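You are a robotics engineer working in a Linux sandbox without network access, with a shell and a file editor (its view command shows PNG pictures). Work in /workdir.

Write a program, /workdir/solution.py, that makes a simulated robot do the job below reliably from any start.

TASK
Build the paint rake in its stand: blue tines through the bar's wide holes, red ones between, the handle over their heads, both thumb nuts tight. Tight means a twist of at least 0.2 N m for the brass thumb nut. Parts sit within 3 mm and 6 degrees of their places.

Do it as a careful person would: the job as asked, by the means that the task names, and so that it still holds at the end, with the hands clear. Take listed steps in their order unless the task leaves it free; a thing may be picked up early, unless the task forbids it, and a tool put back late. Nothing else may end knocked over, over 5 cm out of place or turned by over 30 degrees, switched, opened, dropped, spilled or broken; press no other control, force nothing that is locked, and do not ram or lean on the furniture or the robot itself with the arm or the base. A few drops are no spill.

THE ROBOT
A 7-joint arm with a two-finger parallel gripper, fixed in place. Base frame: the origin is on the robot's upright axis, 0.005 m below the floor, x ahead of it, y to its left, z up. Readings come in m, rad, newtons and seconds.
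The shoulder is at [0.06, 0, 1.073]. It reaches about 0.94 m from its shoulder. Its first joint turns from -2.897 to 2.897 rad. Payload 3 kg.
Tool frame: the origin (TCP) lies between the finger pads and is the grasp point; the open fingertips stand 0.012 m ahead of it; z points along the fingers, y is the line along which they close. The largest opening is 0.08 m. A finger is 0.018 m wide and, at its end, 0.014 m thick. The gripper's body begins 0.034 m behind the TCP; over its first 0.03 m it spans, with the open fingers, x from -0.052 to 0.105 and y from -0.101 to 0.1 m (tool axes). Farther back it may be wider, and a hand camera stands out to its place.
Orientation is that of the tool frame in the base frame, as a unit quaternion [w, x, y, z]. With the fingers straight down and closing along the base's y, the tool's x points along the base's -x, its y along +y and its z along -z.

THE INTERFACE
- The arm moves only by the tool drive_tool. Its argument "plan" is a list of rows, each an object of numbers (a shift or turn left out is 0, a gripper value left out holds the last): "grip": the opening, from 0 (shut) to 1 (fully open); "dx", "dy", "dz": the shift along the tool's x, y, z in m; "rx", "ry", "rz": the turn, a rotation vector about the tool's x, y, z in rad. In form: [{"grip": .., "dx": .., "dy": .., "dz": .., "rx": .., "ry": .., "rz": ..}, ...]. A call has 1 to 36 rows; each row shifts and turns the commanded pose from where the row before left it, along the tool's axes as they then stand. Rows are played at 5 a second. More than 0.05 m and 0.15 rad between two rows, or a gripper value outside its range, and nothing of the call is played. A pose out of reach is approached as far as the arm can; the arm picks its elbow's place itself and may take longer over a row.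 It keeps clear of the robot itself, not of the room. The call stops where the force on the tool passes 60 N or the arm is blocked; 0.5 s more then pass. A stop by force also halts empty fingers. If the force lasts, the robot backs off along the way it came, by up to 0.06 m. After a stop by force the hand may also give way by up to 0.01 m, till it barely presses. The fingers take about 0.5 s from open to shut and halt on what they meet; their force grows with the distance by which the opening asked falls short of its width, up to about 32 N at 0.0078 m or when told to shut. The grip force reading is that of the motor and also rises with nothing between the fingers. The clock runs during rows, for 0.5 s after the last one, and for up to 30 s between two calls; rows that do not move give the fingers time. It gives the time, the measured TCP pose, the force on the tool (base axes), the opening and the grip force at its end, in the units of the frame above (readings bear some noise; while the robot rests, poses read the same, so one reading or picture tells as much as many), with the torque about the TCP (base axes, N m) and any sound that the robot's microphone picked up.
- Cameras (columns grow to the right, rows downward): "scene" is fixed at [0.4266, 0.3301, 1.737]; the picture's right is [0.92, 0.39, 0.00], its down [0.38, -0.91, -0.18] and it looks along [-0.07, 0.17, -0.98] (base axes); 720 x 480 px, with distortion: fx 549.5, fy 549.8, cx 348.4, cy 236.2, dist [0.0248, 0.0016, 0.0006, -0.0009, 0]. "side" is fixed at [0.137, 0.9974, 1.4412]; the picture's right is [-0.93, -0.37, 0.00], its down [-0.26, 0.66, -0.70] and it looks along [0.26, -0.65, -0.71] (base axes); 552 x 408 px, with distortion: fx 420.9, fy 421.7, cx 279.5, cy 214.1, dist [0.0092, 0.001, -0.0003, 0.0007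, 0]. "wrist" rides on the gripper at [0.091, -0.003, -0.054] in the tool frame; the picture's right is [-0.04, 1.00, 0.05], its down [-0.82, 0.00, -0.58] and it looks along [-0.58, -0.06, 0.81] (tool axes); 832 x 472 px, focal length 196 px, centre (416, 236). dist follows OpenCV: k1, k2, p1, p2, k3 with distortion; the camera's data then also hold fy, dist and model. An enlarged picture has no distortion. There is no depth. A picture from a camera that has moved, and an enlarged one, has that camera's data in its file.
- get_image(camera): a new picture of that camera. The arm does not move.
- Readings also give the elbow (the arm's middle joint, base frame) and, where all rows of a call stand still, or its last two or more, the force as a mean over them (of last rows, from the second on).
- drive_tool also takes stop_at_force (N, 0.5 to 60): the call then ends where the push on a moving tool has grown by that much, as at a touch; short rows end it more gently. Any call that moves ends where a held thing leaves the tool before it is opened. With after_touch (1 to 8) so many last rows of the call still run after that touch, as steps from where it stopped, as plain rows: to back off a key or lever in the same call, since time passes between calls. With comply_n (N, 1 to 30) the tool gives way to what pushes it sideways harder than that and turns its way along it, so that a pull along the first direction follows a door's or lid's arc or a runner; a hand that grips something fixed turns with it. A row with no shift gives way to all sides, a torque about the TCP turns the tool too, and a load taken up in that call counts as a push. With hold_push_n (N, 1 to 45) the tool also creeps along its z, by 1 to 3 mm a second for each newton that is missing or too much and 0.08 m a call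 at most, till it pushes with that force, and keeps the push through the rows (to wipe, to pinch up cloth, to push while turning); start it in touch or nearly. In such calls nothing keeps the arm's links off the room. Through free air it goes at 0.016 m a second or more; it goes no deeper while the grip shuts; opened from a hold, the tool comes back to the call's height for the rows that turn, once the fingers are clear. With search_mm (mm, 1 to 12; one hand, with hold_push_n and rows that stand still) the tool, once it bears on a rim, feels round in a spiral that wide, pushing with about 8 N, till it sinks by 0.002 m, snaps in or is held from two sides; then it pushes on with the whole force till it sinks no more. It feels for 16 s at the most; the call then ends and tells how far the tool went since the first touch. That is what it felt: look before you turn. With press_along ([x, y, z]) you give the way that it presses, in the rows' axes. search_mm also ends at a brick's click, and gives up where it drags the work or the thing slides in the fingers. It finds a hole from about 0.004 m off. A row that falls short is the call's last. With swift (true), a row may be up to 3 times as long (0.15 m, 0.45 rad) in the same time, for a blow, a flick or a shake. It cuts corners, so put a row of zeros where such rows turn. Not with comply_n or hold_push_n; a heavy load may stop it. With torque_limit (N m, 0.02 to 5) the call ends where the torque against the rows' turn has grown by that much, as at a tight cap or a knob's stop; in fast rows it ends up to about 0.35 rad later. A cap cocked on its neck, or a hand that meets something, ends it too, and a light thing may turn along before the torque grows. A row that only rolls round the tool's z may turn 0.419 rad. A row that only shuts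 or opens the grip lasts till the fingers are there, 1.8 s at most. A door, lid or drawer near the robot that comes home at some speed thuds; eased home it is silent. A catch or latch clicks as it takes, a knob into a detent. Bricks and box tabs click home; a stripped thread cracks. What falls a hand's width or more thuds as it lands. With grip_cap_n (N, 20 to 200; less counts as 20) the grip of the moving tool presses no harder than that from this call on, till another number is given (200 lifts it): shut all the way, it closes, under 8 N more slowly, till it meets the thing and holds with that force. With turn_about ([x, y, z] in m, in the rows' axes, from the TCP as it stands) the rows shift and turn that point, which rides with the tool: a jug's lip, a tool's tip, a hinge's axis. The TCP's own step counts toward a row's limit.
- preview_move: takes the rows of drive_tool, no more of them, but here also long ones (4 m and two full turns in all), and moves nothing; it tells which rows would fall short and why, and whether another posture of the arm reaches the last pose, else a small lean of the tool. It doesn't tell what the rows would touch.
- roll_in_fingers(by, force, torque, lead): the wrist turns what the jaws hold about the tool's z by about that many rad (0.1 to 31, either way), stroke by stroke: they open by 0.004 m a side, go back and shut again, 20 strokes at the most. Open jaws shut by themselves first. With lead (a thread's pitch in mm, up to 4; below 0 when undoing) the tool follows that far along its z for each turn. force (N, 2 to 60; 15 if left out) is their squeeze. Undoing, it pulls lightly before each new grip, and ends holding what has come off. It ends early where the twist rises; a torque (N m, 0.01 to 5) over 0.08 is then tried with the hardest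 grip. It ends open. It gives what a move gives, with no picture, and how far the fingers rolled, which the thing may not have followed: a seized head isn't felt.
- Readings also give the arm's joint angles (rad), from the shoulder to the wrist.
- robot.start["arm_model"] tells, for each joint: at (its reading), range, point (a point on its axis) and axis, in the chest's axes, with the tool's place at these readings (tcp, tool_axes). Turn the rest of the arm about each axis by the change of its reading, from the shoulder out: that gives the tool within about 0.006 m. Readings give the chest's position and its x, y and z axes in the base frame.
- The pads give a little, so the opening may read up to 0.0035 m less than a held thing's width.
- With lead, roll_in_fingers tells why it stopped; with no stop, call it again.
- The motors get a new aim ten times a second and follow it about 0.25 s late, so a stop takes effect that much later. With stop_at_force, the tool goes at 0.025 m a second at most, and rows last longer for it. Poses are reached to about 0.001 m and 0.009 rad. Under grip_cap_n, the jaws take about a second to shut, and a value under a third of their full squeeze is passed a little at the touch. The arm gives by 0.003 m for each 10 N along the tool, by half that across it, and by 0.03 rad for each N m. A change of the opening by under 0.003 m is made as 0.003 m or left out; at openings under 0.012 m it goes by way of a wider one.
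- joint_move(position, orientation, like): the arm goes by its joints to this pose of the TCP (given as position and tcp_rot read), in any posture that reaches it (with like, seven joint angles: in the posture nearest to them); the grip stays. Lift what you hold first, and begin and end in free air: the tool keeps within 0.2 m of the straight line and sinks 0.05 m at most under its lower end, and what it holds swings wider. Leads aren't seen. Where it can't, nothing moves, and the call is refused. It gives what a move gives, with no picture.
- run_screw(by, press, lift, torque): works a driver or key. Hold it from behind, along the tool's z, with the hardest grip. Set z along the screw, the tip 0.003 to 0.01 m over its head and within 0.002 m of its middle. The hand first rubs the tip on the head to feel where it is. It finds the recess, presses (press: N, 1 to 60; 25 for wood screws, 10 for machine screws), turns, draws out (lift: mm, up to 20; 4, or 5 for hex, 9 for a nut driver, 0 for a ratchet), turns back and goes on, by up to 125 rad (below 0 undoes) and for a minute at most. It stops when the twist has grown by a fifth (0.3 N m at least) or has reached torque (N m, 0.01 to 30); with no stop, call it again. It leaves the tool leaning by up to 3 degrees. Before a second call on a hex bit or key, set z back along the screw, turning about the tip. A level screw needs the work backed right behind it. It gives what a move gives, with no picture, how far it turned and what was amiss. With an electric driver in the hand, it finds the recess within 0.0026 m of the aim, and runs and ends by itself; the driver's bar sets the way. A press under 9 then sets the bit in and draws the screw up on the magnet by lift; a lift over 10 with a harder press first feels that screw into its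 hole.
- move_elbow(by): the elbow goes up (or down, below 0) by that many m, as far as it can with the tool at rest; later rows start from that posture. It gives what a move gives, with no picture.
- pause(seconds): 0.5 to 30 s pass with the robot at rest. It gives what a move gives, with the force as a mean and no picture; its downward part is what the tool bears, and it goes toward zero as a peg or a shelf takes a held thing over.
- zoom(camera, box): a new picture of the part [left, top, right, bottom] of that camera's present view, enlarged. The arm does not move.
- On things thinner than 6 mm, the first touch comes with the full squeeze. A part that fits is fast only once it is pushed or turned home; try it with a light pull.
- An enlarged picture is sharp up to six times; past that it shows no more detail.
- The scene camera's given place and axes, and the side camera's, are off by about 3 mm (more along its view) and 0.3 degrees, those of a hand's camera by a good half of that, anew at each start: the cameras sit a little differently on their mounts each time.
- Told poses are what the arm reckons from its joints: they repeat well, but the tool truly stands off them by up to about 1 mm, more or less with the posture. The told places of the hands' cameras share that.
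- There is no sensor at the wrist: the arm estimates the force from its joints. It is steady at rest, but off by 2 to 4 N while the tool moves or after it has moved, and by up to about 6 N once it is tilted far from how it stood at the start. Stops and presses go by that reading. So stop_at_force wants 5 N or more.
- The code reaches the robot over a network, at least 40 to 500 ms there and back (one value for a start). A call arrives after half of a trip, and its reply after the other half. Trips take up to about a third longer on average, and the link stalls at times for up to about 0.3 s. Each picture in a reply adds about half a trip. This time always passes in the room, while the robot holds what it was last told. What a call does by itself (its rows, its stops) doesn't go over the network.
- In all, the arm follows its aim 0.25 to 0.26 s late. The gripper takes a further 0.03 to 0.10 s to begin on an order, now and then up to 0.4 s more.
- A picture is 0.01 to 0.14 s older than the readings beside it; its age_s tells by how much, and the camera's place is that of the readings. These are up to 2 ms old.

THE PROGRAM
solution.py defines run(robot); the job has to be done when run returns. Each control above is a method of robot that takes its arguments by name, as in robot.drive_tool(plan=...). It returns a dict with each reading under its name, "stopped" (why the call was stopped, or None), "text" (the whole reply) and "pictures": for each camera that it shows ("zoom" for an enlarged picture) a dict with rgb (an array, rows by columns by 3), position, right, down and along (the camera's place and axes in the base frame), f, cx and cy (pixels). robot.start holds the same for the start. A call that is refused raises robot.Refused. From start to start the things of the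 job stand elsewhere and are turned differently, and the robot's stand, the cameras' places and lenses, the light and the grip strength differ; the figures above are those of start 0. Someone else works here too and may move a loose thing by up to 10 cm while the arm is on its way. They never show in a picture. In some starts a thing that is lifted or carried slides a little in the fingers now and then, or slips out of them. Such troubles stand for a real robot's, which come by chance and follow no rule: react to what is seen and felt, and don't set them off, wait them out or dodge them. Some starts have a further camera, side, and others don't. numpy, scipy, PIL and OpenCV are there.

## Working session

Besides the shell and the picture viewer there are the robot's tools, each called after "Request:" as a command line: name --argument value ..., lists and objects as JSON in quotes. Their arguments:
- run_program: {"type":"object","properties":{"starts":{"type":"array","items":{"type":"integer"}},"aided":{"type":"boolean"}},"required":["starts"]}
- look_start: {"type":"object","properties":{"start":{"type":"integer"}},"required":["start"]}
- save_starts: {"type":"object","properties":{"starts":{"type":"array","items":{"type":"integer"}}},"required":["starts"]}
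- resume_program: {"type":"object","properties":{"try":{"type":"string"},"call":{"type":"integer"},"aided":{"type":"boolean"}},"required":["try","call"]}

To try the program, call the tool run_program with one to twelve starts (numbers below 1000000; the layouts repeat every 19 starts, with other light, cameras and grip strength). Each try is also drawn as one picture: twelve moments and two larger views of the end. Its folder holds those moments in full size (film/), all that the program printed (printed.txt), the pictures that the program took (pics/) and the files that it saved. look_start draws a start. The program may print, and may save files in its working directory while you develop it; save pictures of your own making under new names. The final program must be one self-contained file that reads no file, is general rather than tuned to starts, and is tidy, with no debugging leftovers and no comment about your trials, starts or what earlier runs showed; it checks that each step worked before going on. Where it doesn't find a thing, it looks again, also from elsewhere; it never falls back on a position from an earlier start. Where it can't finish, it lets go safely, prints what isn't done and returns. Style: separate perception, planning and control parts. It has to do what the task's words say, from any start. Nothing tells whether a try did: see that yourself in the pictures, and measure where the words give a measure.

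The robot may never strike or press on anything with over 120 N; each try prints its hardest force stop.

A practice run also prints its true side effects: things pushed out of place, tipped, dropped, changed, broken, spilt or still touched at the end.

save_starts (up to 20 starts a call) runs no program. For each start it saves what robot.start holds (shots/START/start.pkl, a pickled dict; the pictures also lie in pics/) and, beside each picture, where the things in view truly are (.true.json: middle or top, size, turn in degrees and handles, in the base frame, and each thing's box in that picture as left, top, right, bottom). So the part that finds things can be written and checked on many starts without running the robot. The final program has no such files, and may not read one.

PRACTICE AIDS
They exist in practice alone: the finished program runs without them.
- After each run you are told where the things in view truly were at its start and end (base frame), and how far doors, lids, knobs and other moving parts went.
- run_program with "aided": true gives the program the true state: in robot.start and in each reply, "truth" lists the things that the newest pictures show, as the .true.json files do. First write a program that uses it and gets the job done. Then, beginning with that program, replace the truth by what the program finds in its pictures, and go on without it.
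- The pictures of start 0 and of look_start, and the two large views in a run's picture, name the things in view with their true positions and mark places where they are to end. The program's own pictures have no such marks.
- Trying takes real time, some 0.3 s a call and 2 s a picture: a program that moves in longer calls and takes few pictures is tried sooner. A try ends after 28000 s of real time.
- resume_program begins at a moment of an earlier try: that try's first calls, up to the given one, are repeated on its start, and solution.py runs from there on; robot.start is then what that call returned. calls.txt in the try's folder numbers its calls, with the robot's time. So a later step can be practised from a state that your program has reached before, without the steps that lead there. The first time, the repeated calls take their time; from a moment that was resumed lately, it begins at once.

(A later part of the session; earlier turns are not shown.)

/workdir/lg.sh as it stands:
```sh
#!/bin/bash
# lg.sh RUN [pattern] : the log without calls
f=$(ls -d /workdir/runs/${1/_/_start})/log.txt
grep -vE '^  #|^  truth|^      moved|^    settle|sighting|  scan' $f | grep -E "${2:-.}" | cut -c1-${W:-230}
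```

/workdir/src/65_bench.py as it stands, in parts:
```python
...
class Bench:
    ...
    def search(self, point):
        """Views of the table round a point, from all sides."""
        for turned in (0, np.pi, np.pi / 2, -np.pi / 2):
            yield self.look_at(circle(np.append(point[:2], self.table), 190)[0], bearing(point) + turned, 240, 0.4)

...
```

Request:
run_program --starts '[2,4,5,15]' --aided true

```text
start 2: the program ran to its end; ended at 908 s after 529 calls; force stops 0; side effects: none; picture: runs/015_start2/film.png
truly, at the start (base frame, m): grey rake stand middle [0.388, 0.603, 0.749], turned -34.0 degrees; rake bar middle [0.343, 0.526, 0.742], turned -33.0 degrees; broad blue tine middle [0.181, 0.726, 0.751], turned -104.0 degrees; fine red tine middle [0.145, 0.734, 0.751], turned 125.0 degrees; fine red tine middle [0.218, 0.719, 0.751], turned 169.0 degrees; fine red tine middle [0.189, 0.766, 0.751], turned -108.0 degrees; fine red tine middle [0.226, 0.759, 0.751], turned 77.0 degrees; broad blue tine middle [0.153, 0.773, 0.751], turned -86.0 degrees; rake handle middle [0.57, 0.372, 0.738], turned -29.0 degrees; brass thumb nut middle [0.644, 0.558, 0.727], turned 21.0 degrees; brass thumb nut middle [0.6, 0.433, 0.727], turned 29.0 degrees; tine block middle [0.185, 0.746, 0.743], turned -11.0 degrees
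truly, at the end (base frame, m): grey rake stand middle [0.388, 0.603, 0.749], turned -35.0 degrees; rake bar middle [0.388, 0.603, 0.791], turned -35.0 degrees; broad blue tine middle [0.336, 0.64, 0.768], turned -85.0 degrees; fine red tine middle [0.378, 0.61, 0.768], turned 178.0 degrees; fine red tine middle [0.357, 0.625, 0.768], turned -151.0 degrees; fine red tine middle [0.42, 0.581, 0.768], turned -130.0 degrees; fine red tine middle [0.399, 0.596, 0.768], turned 67.0 degrees; broad blue tine middle [0.441, 0.566, 0.768], turned -92.0 degrees; rake handle middle [0.388, 0.603, 0.811], turned -35.0 degrees; brass thumb nut middle [0.313, 0.656, 0.807], turned 166.0 degrees; brass thumb nut middle [0.464, 0.55, 0.806], turned -17.0 degrees; white-tipped stir stick middle [0.56, 0.661, 0.786], turned 152.0 degrees; white paint cup middle [0.576, 0.653, 0.767], turned -48.0 degrees; rubber dabber middle [0.415, 0.818, 0.76], turned -29.0 degrees; tall clear cup middle [0.585, 0.807, 0.771], turned -88.0 degrees; tine block middle [0.186, 0.747, 0.743], turned -12.0 degrees
the bar in the stand: a move was cut short (stopped in row 4: the held thing left the tool; the commanded pose is now the measured one)
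The rake is built and both nuts are tight.

start 4: the program ran to its end; ended at 1268 s after 731 calls; force stops 0; side effects: none; picture: runs/015_start4/film.png
truly, at the start (base frame, m): grey rake stand middle [0.38, 0.692, 0.774], turned -32.0 degrees; rake bar middle [0.303, 0.555, 0.767], turned -31.0 degrees; broad blue tine middle [0.145, 0.715, 0.776], turned 72.0 degrees; fine red tine middle [0.117, 0.741, 0.776], turned 106.0 degrees; fine red tine middle [0.174, 0.69, 0.776], turned 47.0 degrees; fine red tine middle [0.173, 0.747, 0.776], turned -151.0 degrees; fine red tine middle [0.202, 0.721, 0.776], turned -151.0 degrees; broad blue tine middle [0.145, 0.772, 0.776], turned 82.0 degrees; rake handle middle [0.573, 0.405, 0.763], turned -37.0 degrees; brass thumb nut middle [0.543, 0.609, 0.75], turned -33.0 degrees; brass thumb nut middle [0.62, 0.516, 0.75], turned -53.0 degrees
truly, at the end (base frame, m): grey rake stand middle [0.381, 0.691, 0.774], turned -32.0 degrees; rake bar middle [0.382, 0.69, 0.821], turned -33.0 degrees; broad blue tine middle [0.325, 0.727, 0.795], turned 46.0 degrees; fine red tine middle [0.393, 0.683, 0.795], turned 54.0 degrees; fine red tine middle [0.348, 0.712, 0.795], turned -21.0 degrees; fine red tine middle [0.416, 0.669, 0.795], turned -154.0 degrees; fine red tine middle [0.37, 0.697, 0.795], turned -156.0 degrees; broad blue tine middle [0.438, 0.655, 0.795], turned 82.0 degrees; rake handle middle [0.383, 0.691, 0.843], turned -33.0 degrees; brass thumb nut middle [0.301, 0.742, 0.838], turned 108.0 degrees; brass thumb nut middle [0.462, 0.639, 0.837], turned 71.0 degrees; rubber dabber middle [0.434, 0.888, 0.785], turned 5.0 degrees; white-tipped stir stick middle [0.617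, 0.727, 0.804], turned 172.0 degrees; teaspoon middle [0.316, 0.869, 0.753], turned 9.0 degrees; fork middle [0.331, 0.905, 0.755], turned 5.0 degrees; white paint cup middle [0.633, 0.724, 0.786], turned -28.0 degrees
tightening the nuts: the handle does not lie on the tines' heads
tightening the nuts: the handle does not lie on the tines' heads
tightening the nuts: the handle does not lie on the tines' heads
tightening the nuts: the handle does not lie on the tines' heads
tightening the nuts: the handle does not lie on the tines' heads
tightening the nuts: the handle does not lie on the tines' heads
Not done: tightening the nuts

start 5: the program ran to its end; ended at 4689 s after 4127 calls; force stops 0; side effects: none; picture: runs/015_start5/film.png
truly, at the start (base frame, m): grey rake stand middle [0.48, 0.446, 0.887], turned -40.0 degrees; rake bar middle [0.311, 0.455, 0.878], turned -36.0 degrees; broad blue tine middle [0.31, 0.618, 0.889], turned -84.0 degrees; fine red tine middle [0.277, 0.639, 0.889], turned -28.0 degrees; fine red tine middle [0.343, 0.597, 0.889], turned -67.0 degrees; fine red tine middle [0.333, 0.654, 0.889], turned 125.0 degrees; fine red tine middle [0.366, 0.633, 0.889], turned -167.0 degrees; broad blue tine middle [0.3, 0.675, 0.889], turned 71.0 degrees; rake handle middle [0.541, 0.295, 0.874], turned -37.0 degrees; brass thumb nut middle [0.678, 0.351, 0.86], turned -25.0 degrees; brass thumb nut middle [0.619, 0.328, 0.86], turned 3.0 degrees
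truly, at the end (base frame, m): grey rake stand middle [0.491, 0.447, 0.887], turned -34.0 degrees; rake bar middle [0.492, 0.447, 0.937], turned -33.0 degrees; broad blue tine middle [0.435, 0.485, 0.909], turned -45.0 degrees; fine red tine middle [0.48, 0.454, 0.909], turned 40.0 degrees; fine red tine middle [0.457, 0.469, 0.909], turned -11.0 degrees; fine red tine middle [0.525, 0.424, 0.909], turned 135.0 degrees; fine red tine middle [0.502, 0.439, 0.909], turned -159.0 degrees; broad blue tine middle [0.548, 0.409, 0.909], turned 77.0 degrees; rake handle middle [0.491, 0.447, 0.961], turned -33.0 degrees; brass thumb nut middle [0.41, 0.501, 0.956], turned -20.0 degrees; brass thumb nut middle [0.573, 0.393, 0.955], turned 180.0 degrees; white-tipped stir stick middle [0.666, 0.547, 0.919], turned 112.0 degrees; white paint cup middle [0.672, 0.53, 0.899], turned -88.0 degrees; rubber dabber middle [0.515, 0.654, 0.902], turned -65.0 degrees; brush pot middle [0.833, 0.243, 0.912], turned 77.0 degrees; plastic paint spreader middle [0.591, 0.696, 0.861], turned -63.0 degrees
tightening the nuts: the nuts do not stay tight
tightening the nuts: the nuts do not stay tight
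tightening the nuts: the nuts do not stay tight
tightening the nuts: a nut is not on its stud
tightening the nuts: a nut is not on its stud
tightening the nuts: a nut is not on its stud
Not done: tightening the nuts

start 15: the program ran to its end; ended at 505 s after 287 calls; force stops 0; side effects: none; picture: runs/015_start15/film.png
truly, at the start (base frame, m): grey rake stand middle [0.6, 0.527, 0.749], turned -14.0 degrees; rake bar middle [0.446, 0.485, 0.741], turned -33.0 degrees; broad blue tine middle [0.38, 0.667, 0.751], turned 47.0 degrees; fine red tine middle [0.351, 0.695, 0.751], turned 27.0 degrees; fine red tine middle [0.409, 0.638, 0.751], turned -63.0 degrees; fine red tine middle [0.411, 0.698, 0.751], turned -59.0 degrees; fine red tine middle [0.44, 0.67, 0.751], turned 15.0 degrees; broad blue tine middle [0.382, 0.727, 0.751], turned -121.0 degrees; rake handle middle [0.731, 0.285, 0.738], turned -29.0 degrees; brass thumb nut middle [0.794, 0.453, 0.725], turned -9.0 degrees; brass thumb nut middle [0.826, 0.403, 0.725], turned -177.0 degrees
truly, at the end (base frame, m): grey rake stand middle [0.59, 0.518, 0.749], turned -16.0 degrees; rake bar middle [0.589, 0.518, 0.793], turned -16.0 degrees; broad blue tine middle [0.521, 0.537, 0.769], turned 37.0 degrees; fine red tine middle [0.575, 0.522, 0.769], turned -3.0 degrees; fine red tine middle [0.548, 0.53, 0.769], turned -94.0 degrees; fine red tine middle [0.63, 0.506, 0.769], turned -49.0 degrees; fine red tine middle [0.603, 0.514, 0.769], turned 23.0 degrees; broad blue tine middle [0.658, 0.498, 0.769], turned -120.0 degrees; rake handle middle [0.59, 0.518, 0.813], turned -16.0 degrees; brass thumb nut middle [0.687, 0.49, 0.81], turned -125.0 degrees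; brass thumb nut middle [0.876, 0.377, 0.725], turned -179.0 degrees; white-tipped stir stick middle [0.765, 0.594, 0.784], turned 156.0 degrees; white paint cup middle [0.78, 0.587, 0.765], turned -43.0 degrees; brush pot middle [1.013, 0.11, 0.773], turned 124.0 degrees
the second nut: the part is no longer where it was
the second nut: something is in the fingers' way
the second nut: something is in the fingers' way
the second nut: something is in the fingers' way
the second nut: something is in the fingers' way
the second nut: something is in the fingers' way
Not done: the second nut, tightening the nuts
```

```bash
cd /workdir; for r in 2 4; do W=210 ./lg.sh 015_$r 'TROUBLE|tightened|handle seated|END|STEP tigh' | head -14; done; W=260 ./lg.sh 015_5 'tightened|END' | (head -8; tail -2); W=200 ./lg.sh 015_15 | awk '/STEP the second nut/{f=1} f' | head -16; grep -A12 -m1 "TROUBLE the second nut something" runs/015_start15/log.txt | grep -E '^  #' | cut -c1-250;  grep -B3 -m1 "TROUBLE the second nut something" runs/015_start15/log.txt | cut -c1-250
```

```text
TROUBLE the bar in the stand a move was cut short (stopped in row 4: the held thing left the tool; the commanded pose is now the measured one)
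handle seated [pic 47 rec 59] <handle [388.39 603.94 792.67] yaw 145.52 tilt 0.3 sup 0.97> [-0.01 -0.24 -0.5 ]
STEP tightening the nuts at call 300 real 473 cpu 14
tightened -100 [-0.01 -0.02 -0.04  0.01 -0.05 -0.01  0.15  0.23 -0.15 -0.07 -0.05 -0.13 -0.08 -0.1  -0.12  0.18 -0.09 -0.02 -0.04 -0.04] <nut [464.07 549.53 800.4 ] yaw 145.57 tilt 0.0 sup 0.96>
tightened 100 [0.18 0.13 0.2  0.34] <nut [312.63 655.72 801.36] yaw 145.57 tilt 0.0 sup 0.96>
tightened -100 [-0.05 -0.2  -0.12 -0.15 -0.12 -0.1  -0.06 -0.11 -0.12 -0.09 -0.07 -0.19 -0.13 -0.08  0.38] <nut [464.28 549.69 800.  ] yaw 145.57 tilt 0.0 sup 0.98>
tightened 100 [0.41] <nut [313.28 655.3  800.99] yaw 145.57 tilt 0.0 sup 0.95>
tightened -100 [0.45] <nut [464.33 549.19 800.25] yaw 145.57 tilt 0.0 sup 0.97>
handle seated [pic 76 rec 95] <handle [389.8  602.78 792.92] yaw 144.83 tilt 1.4 sup 0.71> [-0.76 -0.57 -0.18]
END real 922.86 pics 77
handle seated [pic 46 rec 58] <handle [379.44 693.92 822.71] yaw 147.88 tilt 0.5 sup 0.98> [ 1.32 -0.42 -0.44]
STEP tightening the nuts at call 276 real 467 cpu 12
tightened -100 [-0.15 -0.07 -0.02 -0.01  0.12 -0.12  0.04 -0.07 -0.12  0.49] <nut [461.61 640.15 830.8 ] yaw 147.88 tilt 0.0 sup 0.97>
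tightened 100 [0.   0.29] <nut [300.11 742.84 831.55] yaw 147.88 tilt 0.0 sup 0.95>
tightened -100 [-0.08 -0.13  0.52] <nut [462.08 639.79 830.82] yaw 147.88 tilt 0.0 sup 0.97>
tightened 100 [0.46] <nut [300.25 742.34 831.74] yaw 147.88 tilt 0.0 sup 0.96>
tightened -100 [0.57] <nut [461.84 639.67 830.74] yaw 147.88 tilt 0.0 sup 0.97>
handle seated [pic 71 rec 89] <handle [381.01 692.15 824.42] yaw 146.94 tilt 1.9 sup 0.65> [ 0.43 -0.67  1.17]
TROUBLE tightening the nuts the handle does not lie on the tines' heads
tightened -100 [0.57] <nut [461.95 639.58 830.72] yaw 147.56 tilt 0.0 sup 0.95>
tightened 100 [0.54] <nut [300.18 742.44 831.34] yaw 147.56 tilt 0.0 sup 0.95>
handle seated [pic 77 rec 98] <handle [381.84 691.71 824.03] yaw 146.99 tilt 1.9 sup 0.68> [-0.24 -0.74  1.05]
TROUBLE tightening the nuts the handle does not lie on the tines' heads
tightened -100 [-0.04  0.51] <nut [461.74 639.54 830.66] yaw 147.46 tilt 0.0 sup 0.96>
tightened -100 [-0.04 -0.01 -0.06  0.03 -0.02 -0.04  0.1   0.04  0.24  0.63] <nut [552.72 382.73 948.9 ] yaw 139.64 tilt 0.0 sup 0.95>
tightened 100 [-0.17 -0.33 -0.37 -0.26 -0.32 -0.34 -0.38 -0.42 -0.48 -0.47 -0.44 -0.41 -0.45 -0.47 -0.33 -0.45 -0.32 -0.45 -0.55 -0.61] <nut [405.58 508.54 949.35] yaw 139.64 tilt 0.0 sup 0.97>
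tightened -100 [-0.4  -0.38 -0.5  -0.37 -0.38 -0.55 -0.46 -0.46 -0.41 -0.49 -0.61 -0.43 -0.42 -0.51 -0.49 -0.51 -0.5  -0.54 -0.43 -0.45] <nut [555.42 383.42 949.01] yaw 139.64 tilt 0.0 sup 0.96>
tightened 100 [-0.38 -0.49 -0.65 -0.6  -0.26 -0.25 -0.36 -0.24 -0.28 -0.2  -0.33 -0.41 -0.69 -0.52 -0.59 -0.64 -0.37 -0.42 -0.38 -0.26] <nut [404.98 507.31 949.78] yaw 139.64 tilt 0.0 sup 0.97>
tightened -100 [ 0.01 -0.36 -0.37 -0.24 -0.37 -0.52 -0.25 -0.29 -0.24 -0.29 -0.6  -0.25 -0.33 -0.4  -0.34 -0.29 -0.5  -0.43 -0.4  -0.43] <nut [557.03 384.42 949.  ] yaw 139.64 tilt 0.0 sup 0.96>
tightened 100 [-0.43 -0.69 -0.74 -0.47 -0.36 -0.35 -0.23 -0.36 -0.3  -0.29 -0.53 -0.54 -0.57 -0.32 -0.64 -0.64 -0.64 -0.16 -0.42 -0.2 ] <nut [405.7  506.83 949.39] yaw 139.64 tilt 0.0 sup 0.97>
tightened -100 [-0.46 -0.67 -0.46 -0.43 -0.43 -0.36 -0.29 -0.34 -0.3  -0.42 -0.26 -0.32 -0.47 -0.31 -0.59 -0.37 -0.58 -0.75 -0.51 -0.36] <nut [557.62 383.85 948.91] yaw 139.64 tilt 0.0 sup 0.96>
tightened 100 [-0.64 -0.39 -0.32 -0.57 -0.38 -0.45 -0.37 -0.24 -0.32 -0.53 -0.44 -0.38 -0.41 -0.34 -0.53 -0.39 -0.43 -0.35 -0.26 -0.19] <nut [406.47 507.09 949.28] yaw 139.64 tilt 0.0 sup 0.94>
STEP the second nut at call 223 real 320 cpu 12
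inspect nut [pic 55 rec 70] <nut [826.47 401.75 719.91] yaw 0.00 tilt 0.0 sup 0.91>
      option <[825.86 401.41 736.76] [-150.79  -49.    -55.04]> 39.02 stretch 704.65 room 16.32 cost 62.34
  last look [pic 56 rec 71] <nut [825.89 403.93 720.78] yaw -0.00 tilt 0.0 sup 0.07> [ 0.04  2.52 -0.01]
TROUBLE the second nut the part is no longer where it was
AGAIN the second nut at call 230 real 329 cpu 13
  track stand [pic 57 rec 72] <stand [591.45 517.07 720.05] yaw 164.17 tilt 0.0 sup 0.69>
  track bar [pic 57 rec 73] <bar [590.48 517.03 771.55] yaw 164.03 tilt 0.0 sup 0.91> [ 0.04 -0.05  0.04]
  nut on stud [pic 58 rec 74] <nut [491.73 545.22 801.51] yaw 164.03 tilt 0.0 sup 0.34> gap -2.00 [-0.57  0.21 44.92]
  candidates nut [pic 59 rec 75] <nut [876.19 375.94 719.91] yaw 0.00 tilt 0.0 sup 0.90> <nut [862.75 372.42 733.49] yaw 22.68 tilt 1.3 sup 0.64>
inspect nut [pic 59 rec 76] <nut [876.19 375.94 719.91] yaw 0.00 tilt 0.0 sup 0.90> <nut [862.75 372.42 733.49] yaw 22.68 tilt 1.3 sup 0.64>
      option <[875.36 355.71 736.61] [165.79  -0.    70.1 ]> 79.03 stretch 728.63 room 95.89 cost 2821.42
  last look [pic 60 rec 77] <nut [876.09 375.9  720.67] yaw -0.00 tilt 0.0 sup 0.89> [ 0.73  0.19 -0.12]
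TROUBLE the second nut something is in the fingers' way
AGAIN the second nut at call 241 real 345 cpu 15
  track stand [pic 61 rec 78] <stand [591.2  517.09 720.22] yaw 164.18 tilt 0.0 sup 0.66>
  #240 drive 6  t 399.90 [873.6 354.8 761.5] F [-1.1, -1.1, 2.4] Mz 0.21 open 79.90 0.00 q [-0.46  0.47 -2.31]
  #241 drive 6  t 401.70 [873.3 355.1 850.5] F [0.0, -1.3, 1.5] Mz 0.20 open 79.90 0.10 q [-0.41  0.95 -2.29]
  #242 drive 22  t 406.70 [599.4 549.7 879.5] F [0.6, -0.1, 0.6] Mz 0.04 open 79.90 0.10 q [-0.38  1.11 -0.64]
  #244 drive 11  t 410.20 [492.8 545.8 845.8] F [-2.0, -0.3, 0.6] Mz 0.17 open 33.70 0.00 q [-0.23  1.59 -1.51]
  #246 drive 2  t 411.40 [493.  545.9 850.1] F [-1.4, -1.8, -0.9] Mz 0.07 open 33.70 0.00 q [-0.24  1.59 -1.51]
      moved [-0.67  0.31 -0.82] [ 0.78 -3.34 -1.84]
  last look [pic 60 rec 77] <nut [876.09 375.9  720.67] yaw -0.00 tilt 0.0 sup 0.89> [ 0.73  0.19 -0.12]
  #239 drive 8 {'stop_at_force': 8} t 398.10 [873.6 354.6 761.4] F [-1.0, -1.4, 2.2] Mz 0.22 open 79.90 0.10 q [-0.46  0.47 -2.31] out of reach, approached as far as the arm can: row 2 (row 2: the arm is stretched; short by 0.005 m and 0.0 rad)
TROUBLE the second nut something is in the fingers' way
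```

```bash
cd /workdir && awk '/STEP tightening/{f=1} f' runs/015_start5/log.txt | grep -v "moved\|nut on stud" | sed -E "s/\('(fine red|broad blue) tine[^)]*\)[^)]*\)//g; s/ q \[[^]]*\]//" | sed -n 42,112p | cut -c1-210
```

```text
  truth ('brass thumb nut', (0.554, 0.382, 0.956), 129.0, 0)
  #319 drive 12 {'torque_limit': 0.6} t 513.20 [553.8 382.6 964. ] F [-0.4, 1.1, 1.9] Mz -0.12 open 23.90 46.40
  truth ('brass thumb nut', (0.554, 0.382, 0.956), 60.0, 0)
  #320 drive 1  t 514.50 [553.6 382.8 964.1] F [-1.1, 1.4, 1.5] Mz -0.10 open 32.90 0.10
  truth ('brass thumb nut', (0.409, 0.511, 0.957), 5.0, 5) ('brass thumb nut', (0.557, 0.385, 0.957), 60.0, 5)       ('rake bar', (0.482, 0.447, 0.939), -40.0, 5) ('rake handle', (0.484, 0.449, 0.962), -41.0, 5
    stroke 1.20 twist -0.02
  #321 drive 3  t 516.00 [553.9 382.2 963. ] F [1.8, -0.1, -0.4] Mz -0.15 open 32.90 0.20
  truth ('brass thumb nut', (0.405, 0.51, 0.956), 5.0, 0) ('brass thumb nut', (0.554, 0.384, 0.956), 129.0, 0)  ('rake handle', (0.479, 0.447, 0.961), -40.0, 0)
  #322 drive 2  t 517.00 [554.1 382.6 963.4] F [1.8, -0.2, -0.4] Mz -0.14 open 32.90 0.10
  #323 drive 1  t 518.10 [554.4 382.2 963.4] F [1.7, -1.0, -1.2] Mz -0.08 open 23.90 45.80
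  truth ('brass thumb nut', (0.554, 0.382, 0.956), 128.0, 0) 
  #324 drive 12 {'torque_limit': 0.6} t 521.10 [554.2 382.1 963.3] F [0.4, 0.8, -0.6] Mz 0.04 open 23.90 46.00
  truth ('brass thumb nut', (0.406, 0.509, 0.956), 4.0, 0) ('brass thumb nut', (0.554, 0.382, 0.956), 59.0, 0)
  #325 drive 1  t 522.20 [554.2 382.1 963.3] F [0.5, 0.7, -0.6] Mz 0.08 open 33.10 0.00
    stroke 1.20 twist -0.04
  #326 drive 3  t 523.50 [554.4 382.3 962.9] F [0.0, 0.6, -0.3] Mz 0.00 open 33.10 0.00
  #327 drive 2  t 524.50 [553.9 381.1 963.8] F [0.0, 2.4, -0.2] Mz 0.02 open 33.10 0.00
  #328 drive 1  t 525.60 [553.7 381.3 963.8] F [-0.9, 3.0, -0.1] Mz -0.04 open 24.10 46.20
  truth   
  #329 drive 12 {'torque_limit': 0.6} t 528.60 [553.8 381.9 963.7] F [0.8, 0.3, 0.0] Mz 0.06 open 24.10 46.40
  truth ('brass thumb nut', (0.554, 0.381, 0.956), -10.0, 0) 
  #330 drive 1  t 529.70 [553.4 382.3 963.8] F [-0.3, 0.3, 1.6] Mz -0.04 open 33.10 0.10
  truth ('brass thumb nut', (0.408, 0.511, 0.957), 5.0, 5) ('brass thumb nut', (0.557, 0.384, 0.957), -10.0, 5)       ('rake bar', (0.482, 0.447, 0.939), -41.0, 5) ('rake handle', (0.483, 0.449, 0.962), -40.0, 
    stroke 1.21 twist 0.10
  #331 drive 2  t 530.80 [554.4 380.8 964.4] F [1.5, -0.4, 3.2] Mz -0.05 open 33.10 0.10
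  truth ('brass thumb nut', (0.406, 0.511, 0.956), 5.0, 2) ('brass thumb nut', (0.555, 0.385, 0.956), 12.0, 2)       ('rake bar', (0.48, 0.447, 0.938), -40.0, 2) ('rake handle', (0.481, 0.449, 0.962), -40.0, 2)
  #332 drive 2  t 531.90 [554.3 380.8 964.3] F [1.3, -0.4, 3.6] Mz -0.03 open 33.10 0.10
  #333 drive 1  t 532.90 [553.7 381.4 964.3] F [2.1, 0.1, 2.6] Mz -0.02 open 24.30 46.10
  truth ('brass thumb nut', (0.405, 0.508, 0.956), 5.0, 1) ('brass thumb nut', (0.553, 0.382, 0.956), 12.0, 1)       ('rake bar', (0.479, 0.445, 0.938), -40.0, 1) ('rake handle', (0.479, 0.446, 0.961), -40.0, 1
  #334 drive 6 {'torque_limit': 0.6} t 534.80 [554.  382.2 963.9] F [0.8, -0.8, 2.7] Mz 0.02 open 24.30 45.90
  truth ('brass thumb nut', (0.553, 0.383, 0.956), -16.0, 0)  
  #335 drive 1  t 535.80 [554.  382.  962.8] F [-0.1, 1.4, 0.8] Mz -0.02 open 33.30 0.20
  truth ('brass thumb nut', (0.553, 0.382, 0.956), -16.0, 0)  ('rake bar', (0.479, 0.445, 0.937), -40.0, 0)
    stroke 0.50 twist 0.04
  #336 drive 3  t 537.10 [553.9 381.6 962.7] F [0.3, 0.6, -0.5] Mz 0.06 open 33.30 0.10
  #337 drive 2  t 538.20 [553.7 381.9 962.4] F [0.5, 0.0, -0.4] Mz 0.02 open 33.30 0.10
  #338 drive 1  t 539.20 [553.8 381.9 962.9] F [0.3, 0.7, -0.7] Mz 0.02 open 24.30 46.40
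  truth ('brass thumb nut', (0.405, 0.508, 0.956), 5.0, 0) ('brass thumb nut', (0.554, 0.382, 0.956), -16.0, 0)  ('rake bar', (0.479, 0.445, 0.938), -40.0, 0)
  #339 drive 12 {'torque_limit': 0.6} t 542.70 [553.1 382.1 963. ] F [0.4, 0.2, 0.1] Mz 0.22 open 24.30 46.50
  truth ('brass thumb nut', (0.553, 0.383, 0.955), -84.0, 0) 
  #340 drive 1  t 543.70 [553.9 383.3 962.6] F [0.9, 0.4, -0.5] Mz -0.02 open 33.30 0.10
  truth ('brass thumb nut', (0.553, 0.383, 0.955), -85.0, 0)
    stroke 1.20 twist 0.24
  #341 drive 2  t 544.90 [553.4 382.7 963.1] F [2.0, -1.1, -1.7] Mz 0.08 open 33.30 0.00
  #342 drive 2  t 545.90 [553.3 382.5 962.9] F [1.3, -0.6, -1.5] Mz 0.04 open 33.30 0.00
  #343 drive 1  t 547.00 [553.8 383.1 963.2] F [1.5, -1.0, -2.4] Mz 0.14 open 24.30 46.20
  truth  
  #344 drive 6 {'torque_limit': 0.6} t 548.80 [553.4 382.3 963.1] F [-2.2, -1.7, -0.3] Mz 0.63 open 24.30 46.30
  truth ('brass thumb nut', (0.553, 0.382, 0.955), -112.0, 0)
  #345 drive 1  t 550.20 [553.8 382.6 963. ] F [0.5, 0.8, -1.8] Mz 0.00 open 33.40 0.00
  truth ('brass thumb nut', (0.553, 0.383, 0.955), -112.0, 0)
    stroke 0.50 twist 0.63
tightened -100 [-0.04 -0.01 -0.06  0.03 -0.02 -0.04  0.1   0.04  0.24  0.63] <nut [552.72 382.73 948.9 ] yaw 139.64 tilt 0.0 sup 0.95>
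  #347 drive 23  t 555.80 [404.8 510.5 991.9] F [1.7, -0.8, -1.2] Mz 0.15 open 33.40 0.10
  #349 drive 7 {'stop_at_force': 9} t 558.10 [404.9 509.7 964. ] F [0.6, 1.1, 0.5] Mz 0.08 open 33.40 0.00
  #350 drive 1  t 559.00 [404.9 509.8 964.3] F [0.4, 1.0, 0.3] Mz 0.08 open 33.40 0.00
  #351 drive 2  t 560.10 [405.  509.8 964.2] F [0.6, 1.0, 0.4] Mz 0.08 open 33.40 0.10
  #352 drive 1  t 561.10 [405.3 509.3 964.1] F [0.1, 1.2, -0.3] Mz 0.17 open 23.90 46.20
  truth ('brass thumb nut', (0.554, 0.382, 0.955), -112.0, 0) 
  #353 drive 6 {'torque_limit': 0.6} t 563.00 [405.5 509.1 964.2] F [-0.9, -0.5, 1.9] Mz -0.05 open 23.90 45.90 STOP stopped in row 5: the torque grew by the amount asked
  truth ('brass thumb nut', (0.406, 0.509, 0.956), -10.0, 0) ('brass thumb nut', (0.554, 0.383, 0.955), -112.0, 0) ('rake handle', (0.48, 0.447, 0.961), -40.0, 0)
  #354 drive 1  t 564.10 [405.6 509.1 964.1] F [0.7, 0.7, -0.1] Mz 0.12 open 32.90 0.10
  truth ('brass thumb nut', (0.555, 0.383, 0.955), -112.0, 0)
    stroke 0.25 twist -0.17
  #355 drive 1  t 565.00 [405.6 509.1 964.2] F [0.7, 0.7, -0.1] Mz 0.11 open 32.90 0.00
  #356 drive 2  t 566.00 [406.4 510.1 964.3] F [0.8, -0.4, -0.6] Mz 0.09 open 32.90 0.00
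  #357 drive 1  t 567.10 [406.2 510.  964.3] F [0.4, -0.4, -0.4] Mz 0.04 open 23.90 46.70
  truth ('brass thumb nut', (0.555, 0.382, 0.955), -112.0, 0) 
  #358 drive 12 {'torque_limit': 0.6} t 568.30 [405.8 509.3 964.5] F [-2.3, -0.6, -0.3] Mz -0.28 open 23.90 46.10 STOP stopped in row 3: the torque grew by the amount asked
  truth ('brass thumb nut', (0.406, 0.508, 0.956), -13.0, 0)
  #359 drive 1  t 569.40 [406.6 510.  964.1] F [0.5, 0.4, -0.2] Mz 0.05 open 32.90 0.00
```

```bash
cd /workdir && grep -hoiE "(sound|heard|crack|thud|click)[^#]{0,60}" runs/015*/log.txt | sort | uniq -c | head; python3 - <<'E'
import re,glob,collections
for f in sorted(glob.glob('/workdir/runs/015*/log.txt')):
    step='';last='';c=collections.Counter();ex=[]
    for l in open(f):
        if l.startswith('STEP'): step=l[5:].split(' at')[0]
        if l.startswith('  #'): prev,last=last,l
        m=re.search(r"'rake bar', \([^)]*\), [-\d.]+, (\d+)",l)
        if m and int(m.group(1))>=3:
            o=lambda s:(re.search(r'open ([\d.]+)',s) or [0,0])[1]
            c[step]+=1;ex.append((last.split()[0],o(prev),o(last),m.group(1)))
    print(f[14:25],dict(c),ex[:14])
E
grep -h "grip_force\|open 2[0-9.]* [0-9.]*" runs/015*/log.txt | head -0; for r in 2 4 5 15; do grep -oE "open 2[0-9.]+ [0-9.]+" runs/015_start$r/log.txt | sort -k3 -n | tail -1; done; awk '/STEP tightening/{f=1} f' runs/015_start2/log.txt | grep "torque_limit" | sed -E "s/ q \[[^]]*\]//" | cut -c1-170 | sed -n '6,12p;20,26p'; W=180 ./lg.sh 015_2 | awk '/STEP the bar/{f=1} /STEP tine 1/{f=0} f'
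```

```text
015_start15 {} []
015_start2/ {} []
015_start4/ {} []
015_start5/ {'the bar in the stand': 2, 'tightening the nuts': 5} [('#40', '28.50', '28.50', '5'), ('#41', '28.50', '28.50', '3'), ('#310', '23.90', '32.90', '5'), ('#320', '23.90', '32.90', '5'), ('#330', '24.10', '33.10', '5'), ('#1003', '23.90', '32.90', '5'), ('#3079', '23.90', '32.90', '4')]
open 22.40 57.80
open 23.80 40.20
open 23.80 47.00
open 25.50 31.70
  #332 drive 12 {'torque_limit': 0.6} t 608.00 [464.1 551.  814.7] F [0.9, 0.3, -0.3] Mz 0.10 open 22.70 56.40
  #337 drive 12 {'torque_limit': 0.6} t 616.80 [464.1 551.2 814.9] F [0.6, -0.3, -1.4] Mz 0.22 open 23.00 56.90
  #342 drive 6 {'torque_limit': 0.6} t 625.10 [464.3 551.  814.6] F [0.0, -0.6, -0.5] Mz 0.47 open 22.70 57.20
  #347 drive 6 {'torque_limit': 0.6} t 632.00 [464.8 550.8 815.4] F [1.1, -0.3, -0.6] Mz -0.04 open 22.40 57.20 STOP stopped in row 4: the torque grew by the amount asked
  #352 drive 12 {'torque_limit': 0.6} t 638.90 [464.5 551.5 814.6] F [0.4, -0.3, 0.1] Mz -0.14 open 23.00 57.00 STOP stopped in row 4: the torque grew by the amount asked
  #357 drive 12 {'torque_limit': 0.6} t 646.20 [464.4 551.  814.2] F [0.0, -0.5, -1.3] Mz 0.05 open 22.40 56.80 STOP stopped in row 5: the torque grew by the amount asked
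  #362 drive 12 {'torque_limit': 0.6} t 653.10 [464.5 551.  815.1] F [-0.4, -0.8, -0.3] Mz 0.02 open 22.40 56.50 STOP stopped in row 4: the torque grew by the amount aske
  #402 drive 12 {'torque_limit': 0.6} t 718.10 [464.3 550.3 813.7] F [-0.7, -0.8, 0.2] Mz 0.11 open 22.40 57.00 STOP stopped in row 7: the torque grew by the amount asked
  #411 drive 6 {'torque_limit': 0.6} t 730.90 [312.8 654.8 815.9] F [-0.1, 1.4, 2.5] Mz 0.26 open 22.40 57.20
  #416 drive 6 {'torque_limit': 0.6} t 738.80 [313.  655.2 815.9] F [-1.1, 1.2, 1.9] Mz 0.18 open 22.70 56.90
  #421 drive 6 {'torque_limit': 0.6} t 746.70 [312.7 655.1 816. ] F [0.0, -1.1, 3.0] Mz 0.31 open 22.70 56.80
  #426 drive 6 {'torque_limit': 0.6} t 754.20 [312.5 654.4 815.1] F [-1.7, -0.8, -0.8] Mz 0.44 open 22.70 57.20
  #435 drive 6 {'torque_limit': 0.6} t 767.80 [464.  549.7 814.8] F [-0.1, -0.2, 0.5] Mz 0.02 open 22.40 56.70 STOP stopped in row 6: the torque grew by the amount asked
  #440 drive 12 {'torque_limit': 0.6} t 775.70 [464.  550.  814.5] F [0.1, -0.4, -0.4] Mz -0.11 open 22.40 57.40 STOP stopped in row 8: the torque grew by the amount aske
STEP the bar in the stand at call 27 real 29 cpu 6
inspect bar [pic 14 rec 13] <bar [343.03 526.39 719.94] yaw 147.37 tilt 0.0 sup 0.99>
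      option <[343.05 526.37 733.51] [172.75 -50.56   0.  ]> 43.71 stretch 526.59 room 19.24 cost 3.22
  last look [pic 15 rec 14] <bar [342.94 526.42 719.94] yaw 147.39 tilt 0.0 sup 0.98> [-0.11  0.05 -0.12]
TROUBLE the bar in the stand a move was cut short (stopped in row 4: the held thing left the tool; the commanded pose is now the measured one)
AGAIN the bar in the stand at call 36 real 38 cpu 6
inspect stand [pic 16 rec 15] <stand [388.7  603.47 719.83] yaw 145.49 tilt 0.0 sup 0.75>
  candidates bar [pic 17 rec 16] <bar [343.78 523.08 719.94] yaw 146.98 tilt 0.0 sup 0.90>
inspect bar [pic 17 rec 17] <bar [343.78 523.08 719.94] yaw 146.98 tilt 0.0 sup 0.90>
      option <[343.8  523.09 733.48] [172.58 -51.15   0.  ]> 43.71 stretch 524.14 room 20.93 cost 2.83
  last look [pic 18 rec 18] <bar [343.9  522.72 720.09] yaw 146.98 tilt 0.0 sup 0.98> [ 0.1  -0.37  0.06]
  in hand [pic 19 rec 19] <bar [357.49 558.37 793.12] yaw 145.57 tilt 0.0 sup 0.99> [-0.08 -0.   14.11] [-0.1   0.05 14.08] [-0.01 -0.08  0.01]
  stand again [pic 19 rec 20] <stand [388.99 603.59 719.92] yaw 145.50 tilt 0.0 sup 0.70> [0.3  0.13 0.05]
  down [-0.09  0.32 -0.03]
  in hand [pic 20 rec 21] <bar [389.   603.99 769.7 ] yaw 145.54 tilt 0.0 sup 0.99> [-0.1   0.05 14.08] [-0.08  0.05 14.04] [-0.02 -0.06  0.01]
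  track stand [pic 21 rec 22] <stand [388.89 603.8  719.99] yaw 145.50 tilt 0.0 sup 0.77>
  track bar [pic 21 rec 23] <bar [389.   604.29 769.64] yaw 145.52 tilt 0.0 sup 0.98> [ 0.15 -0.4  -0.02]
bar seated <bar [389.03 604.32 769.63] yaw 145.53 tilt 0.2 sup 0.97> -0.04
```

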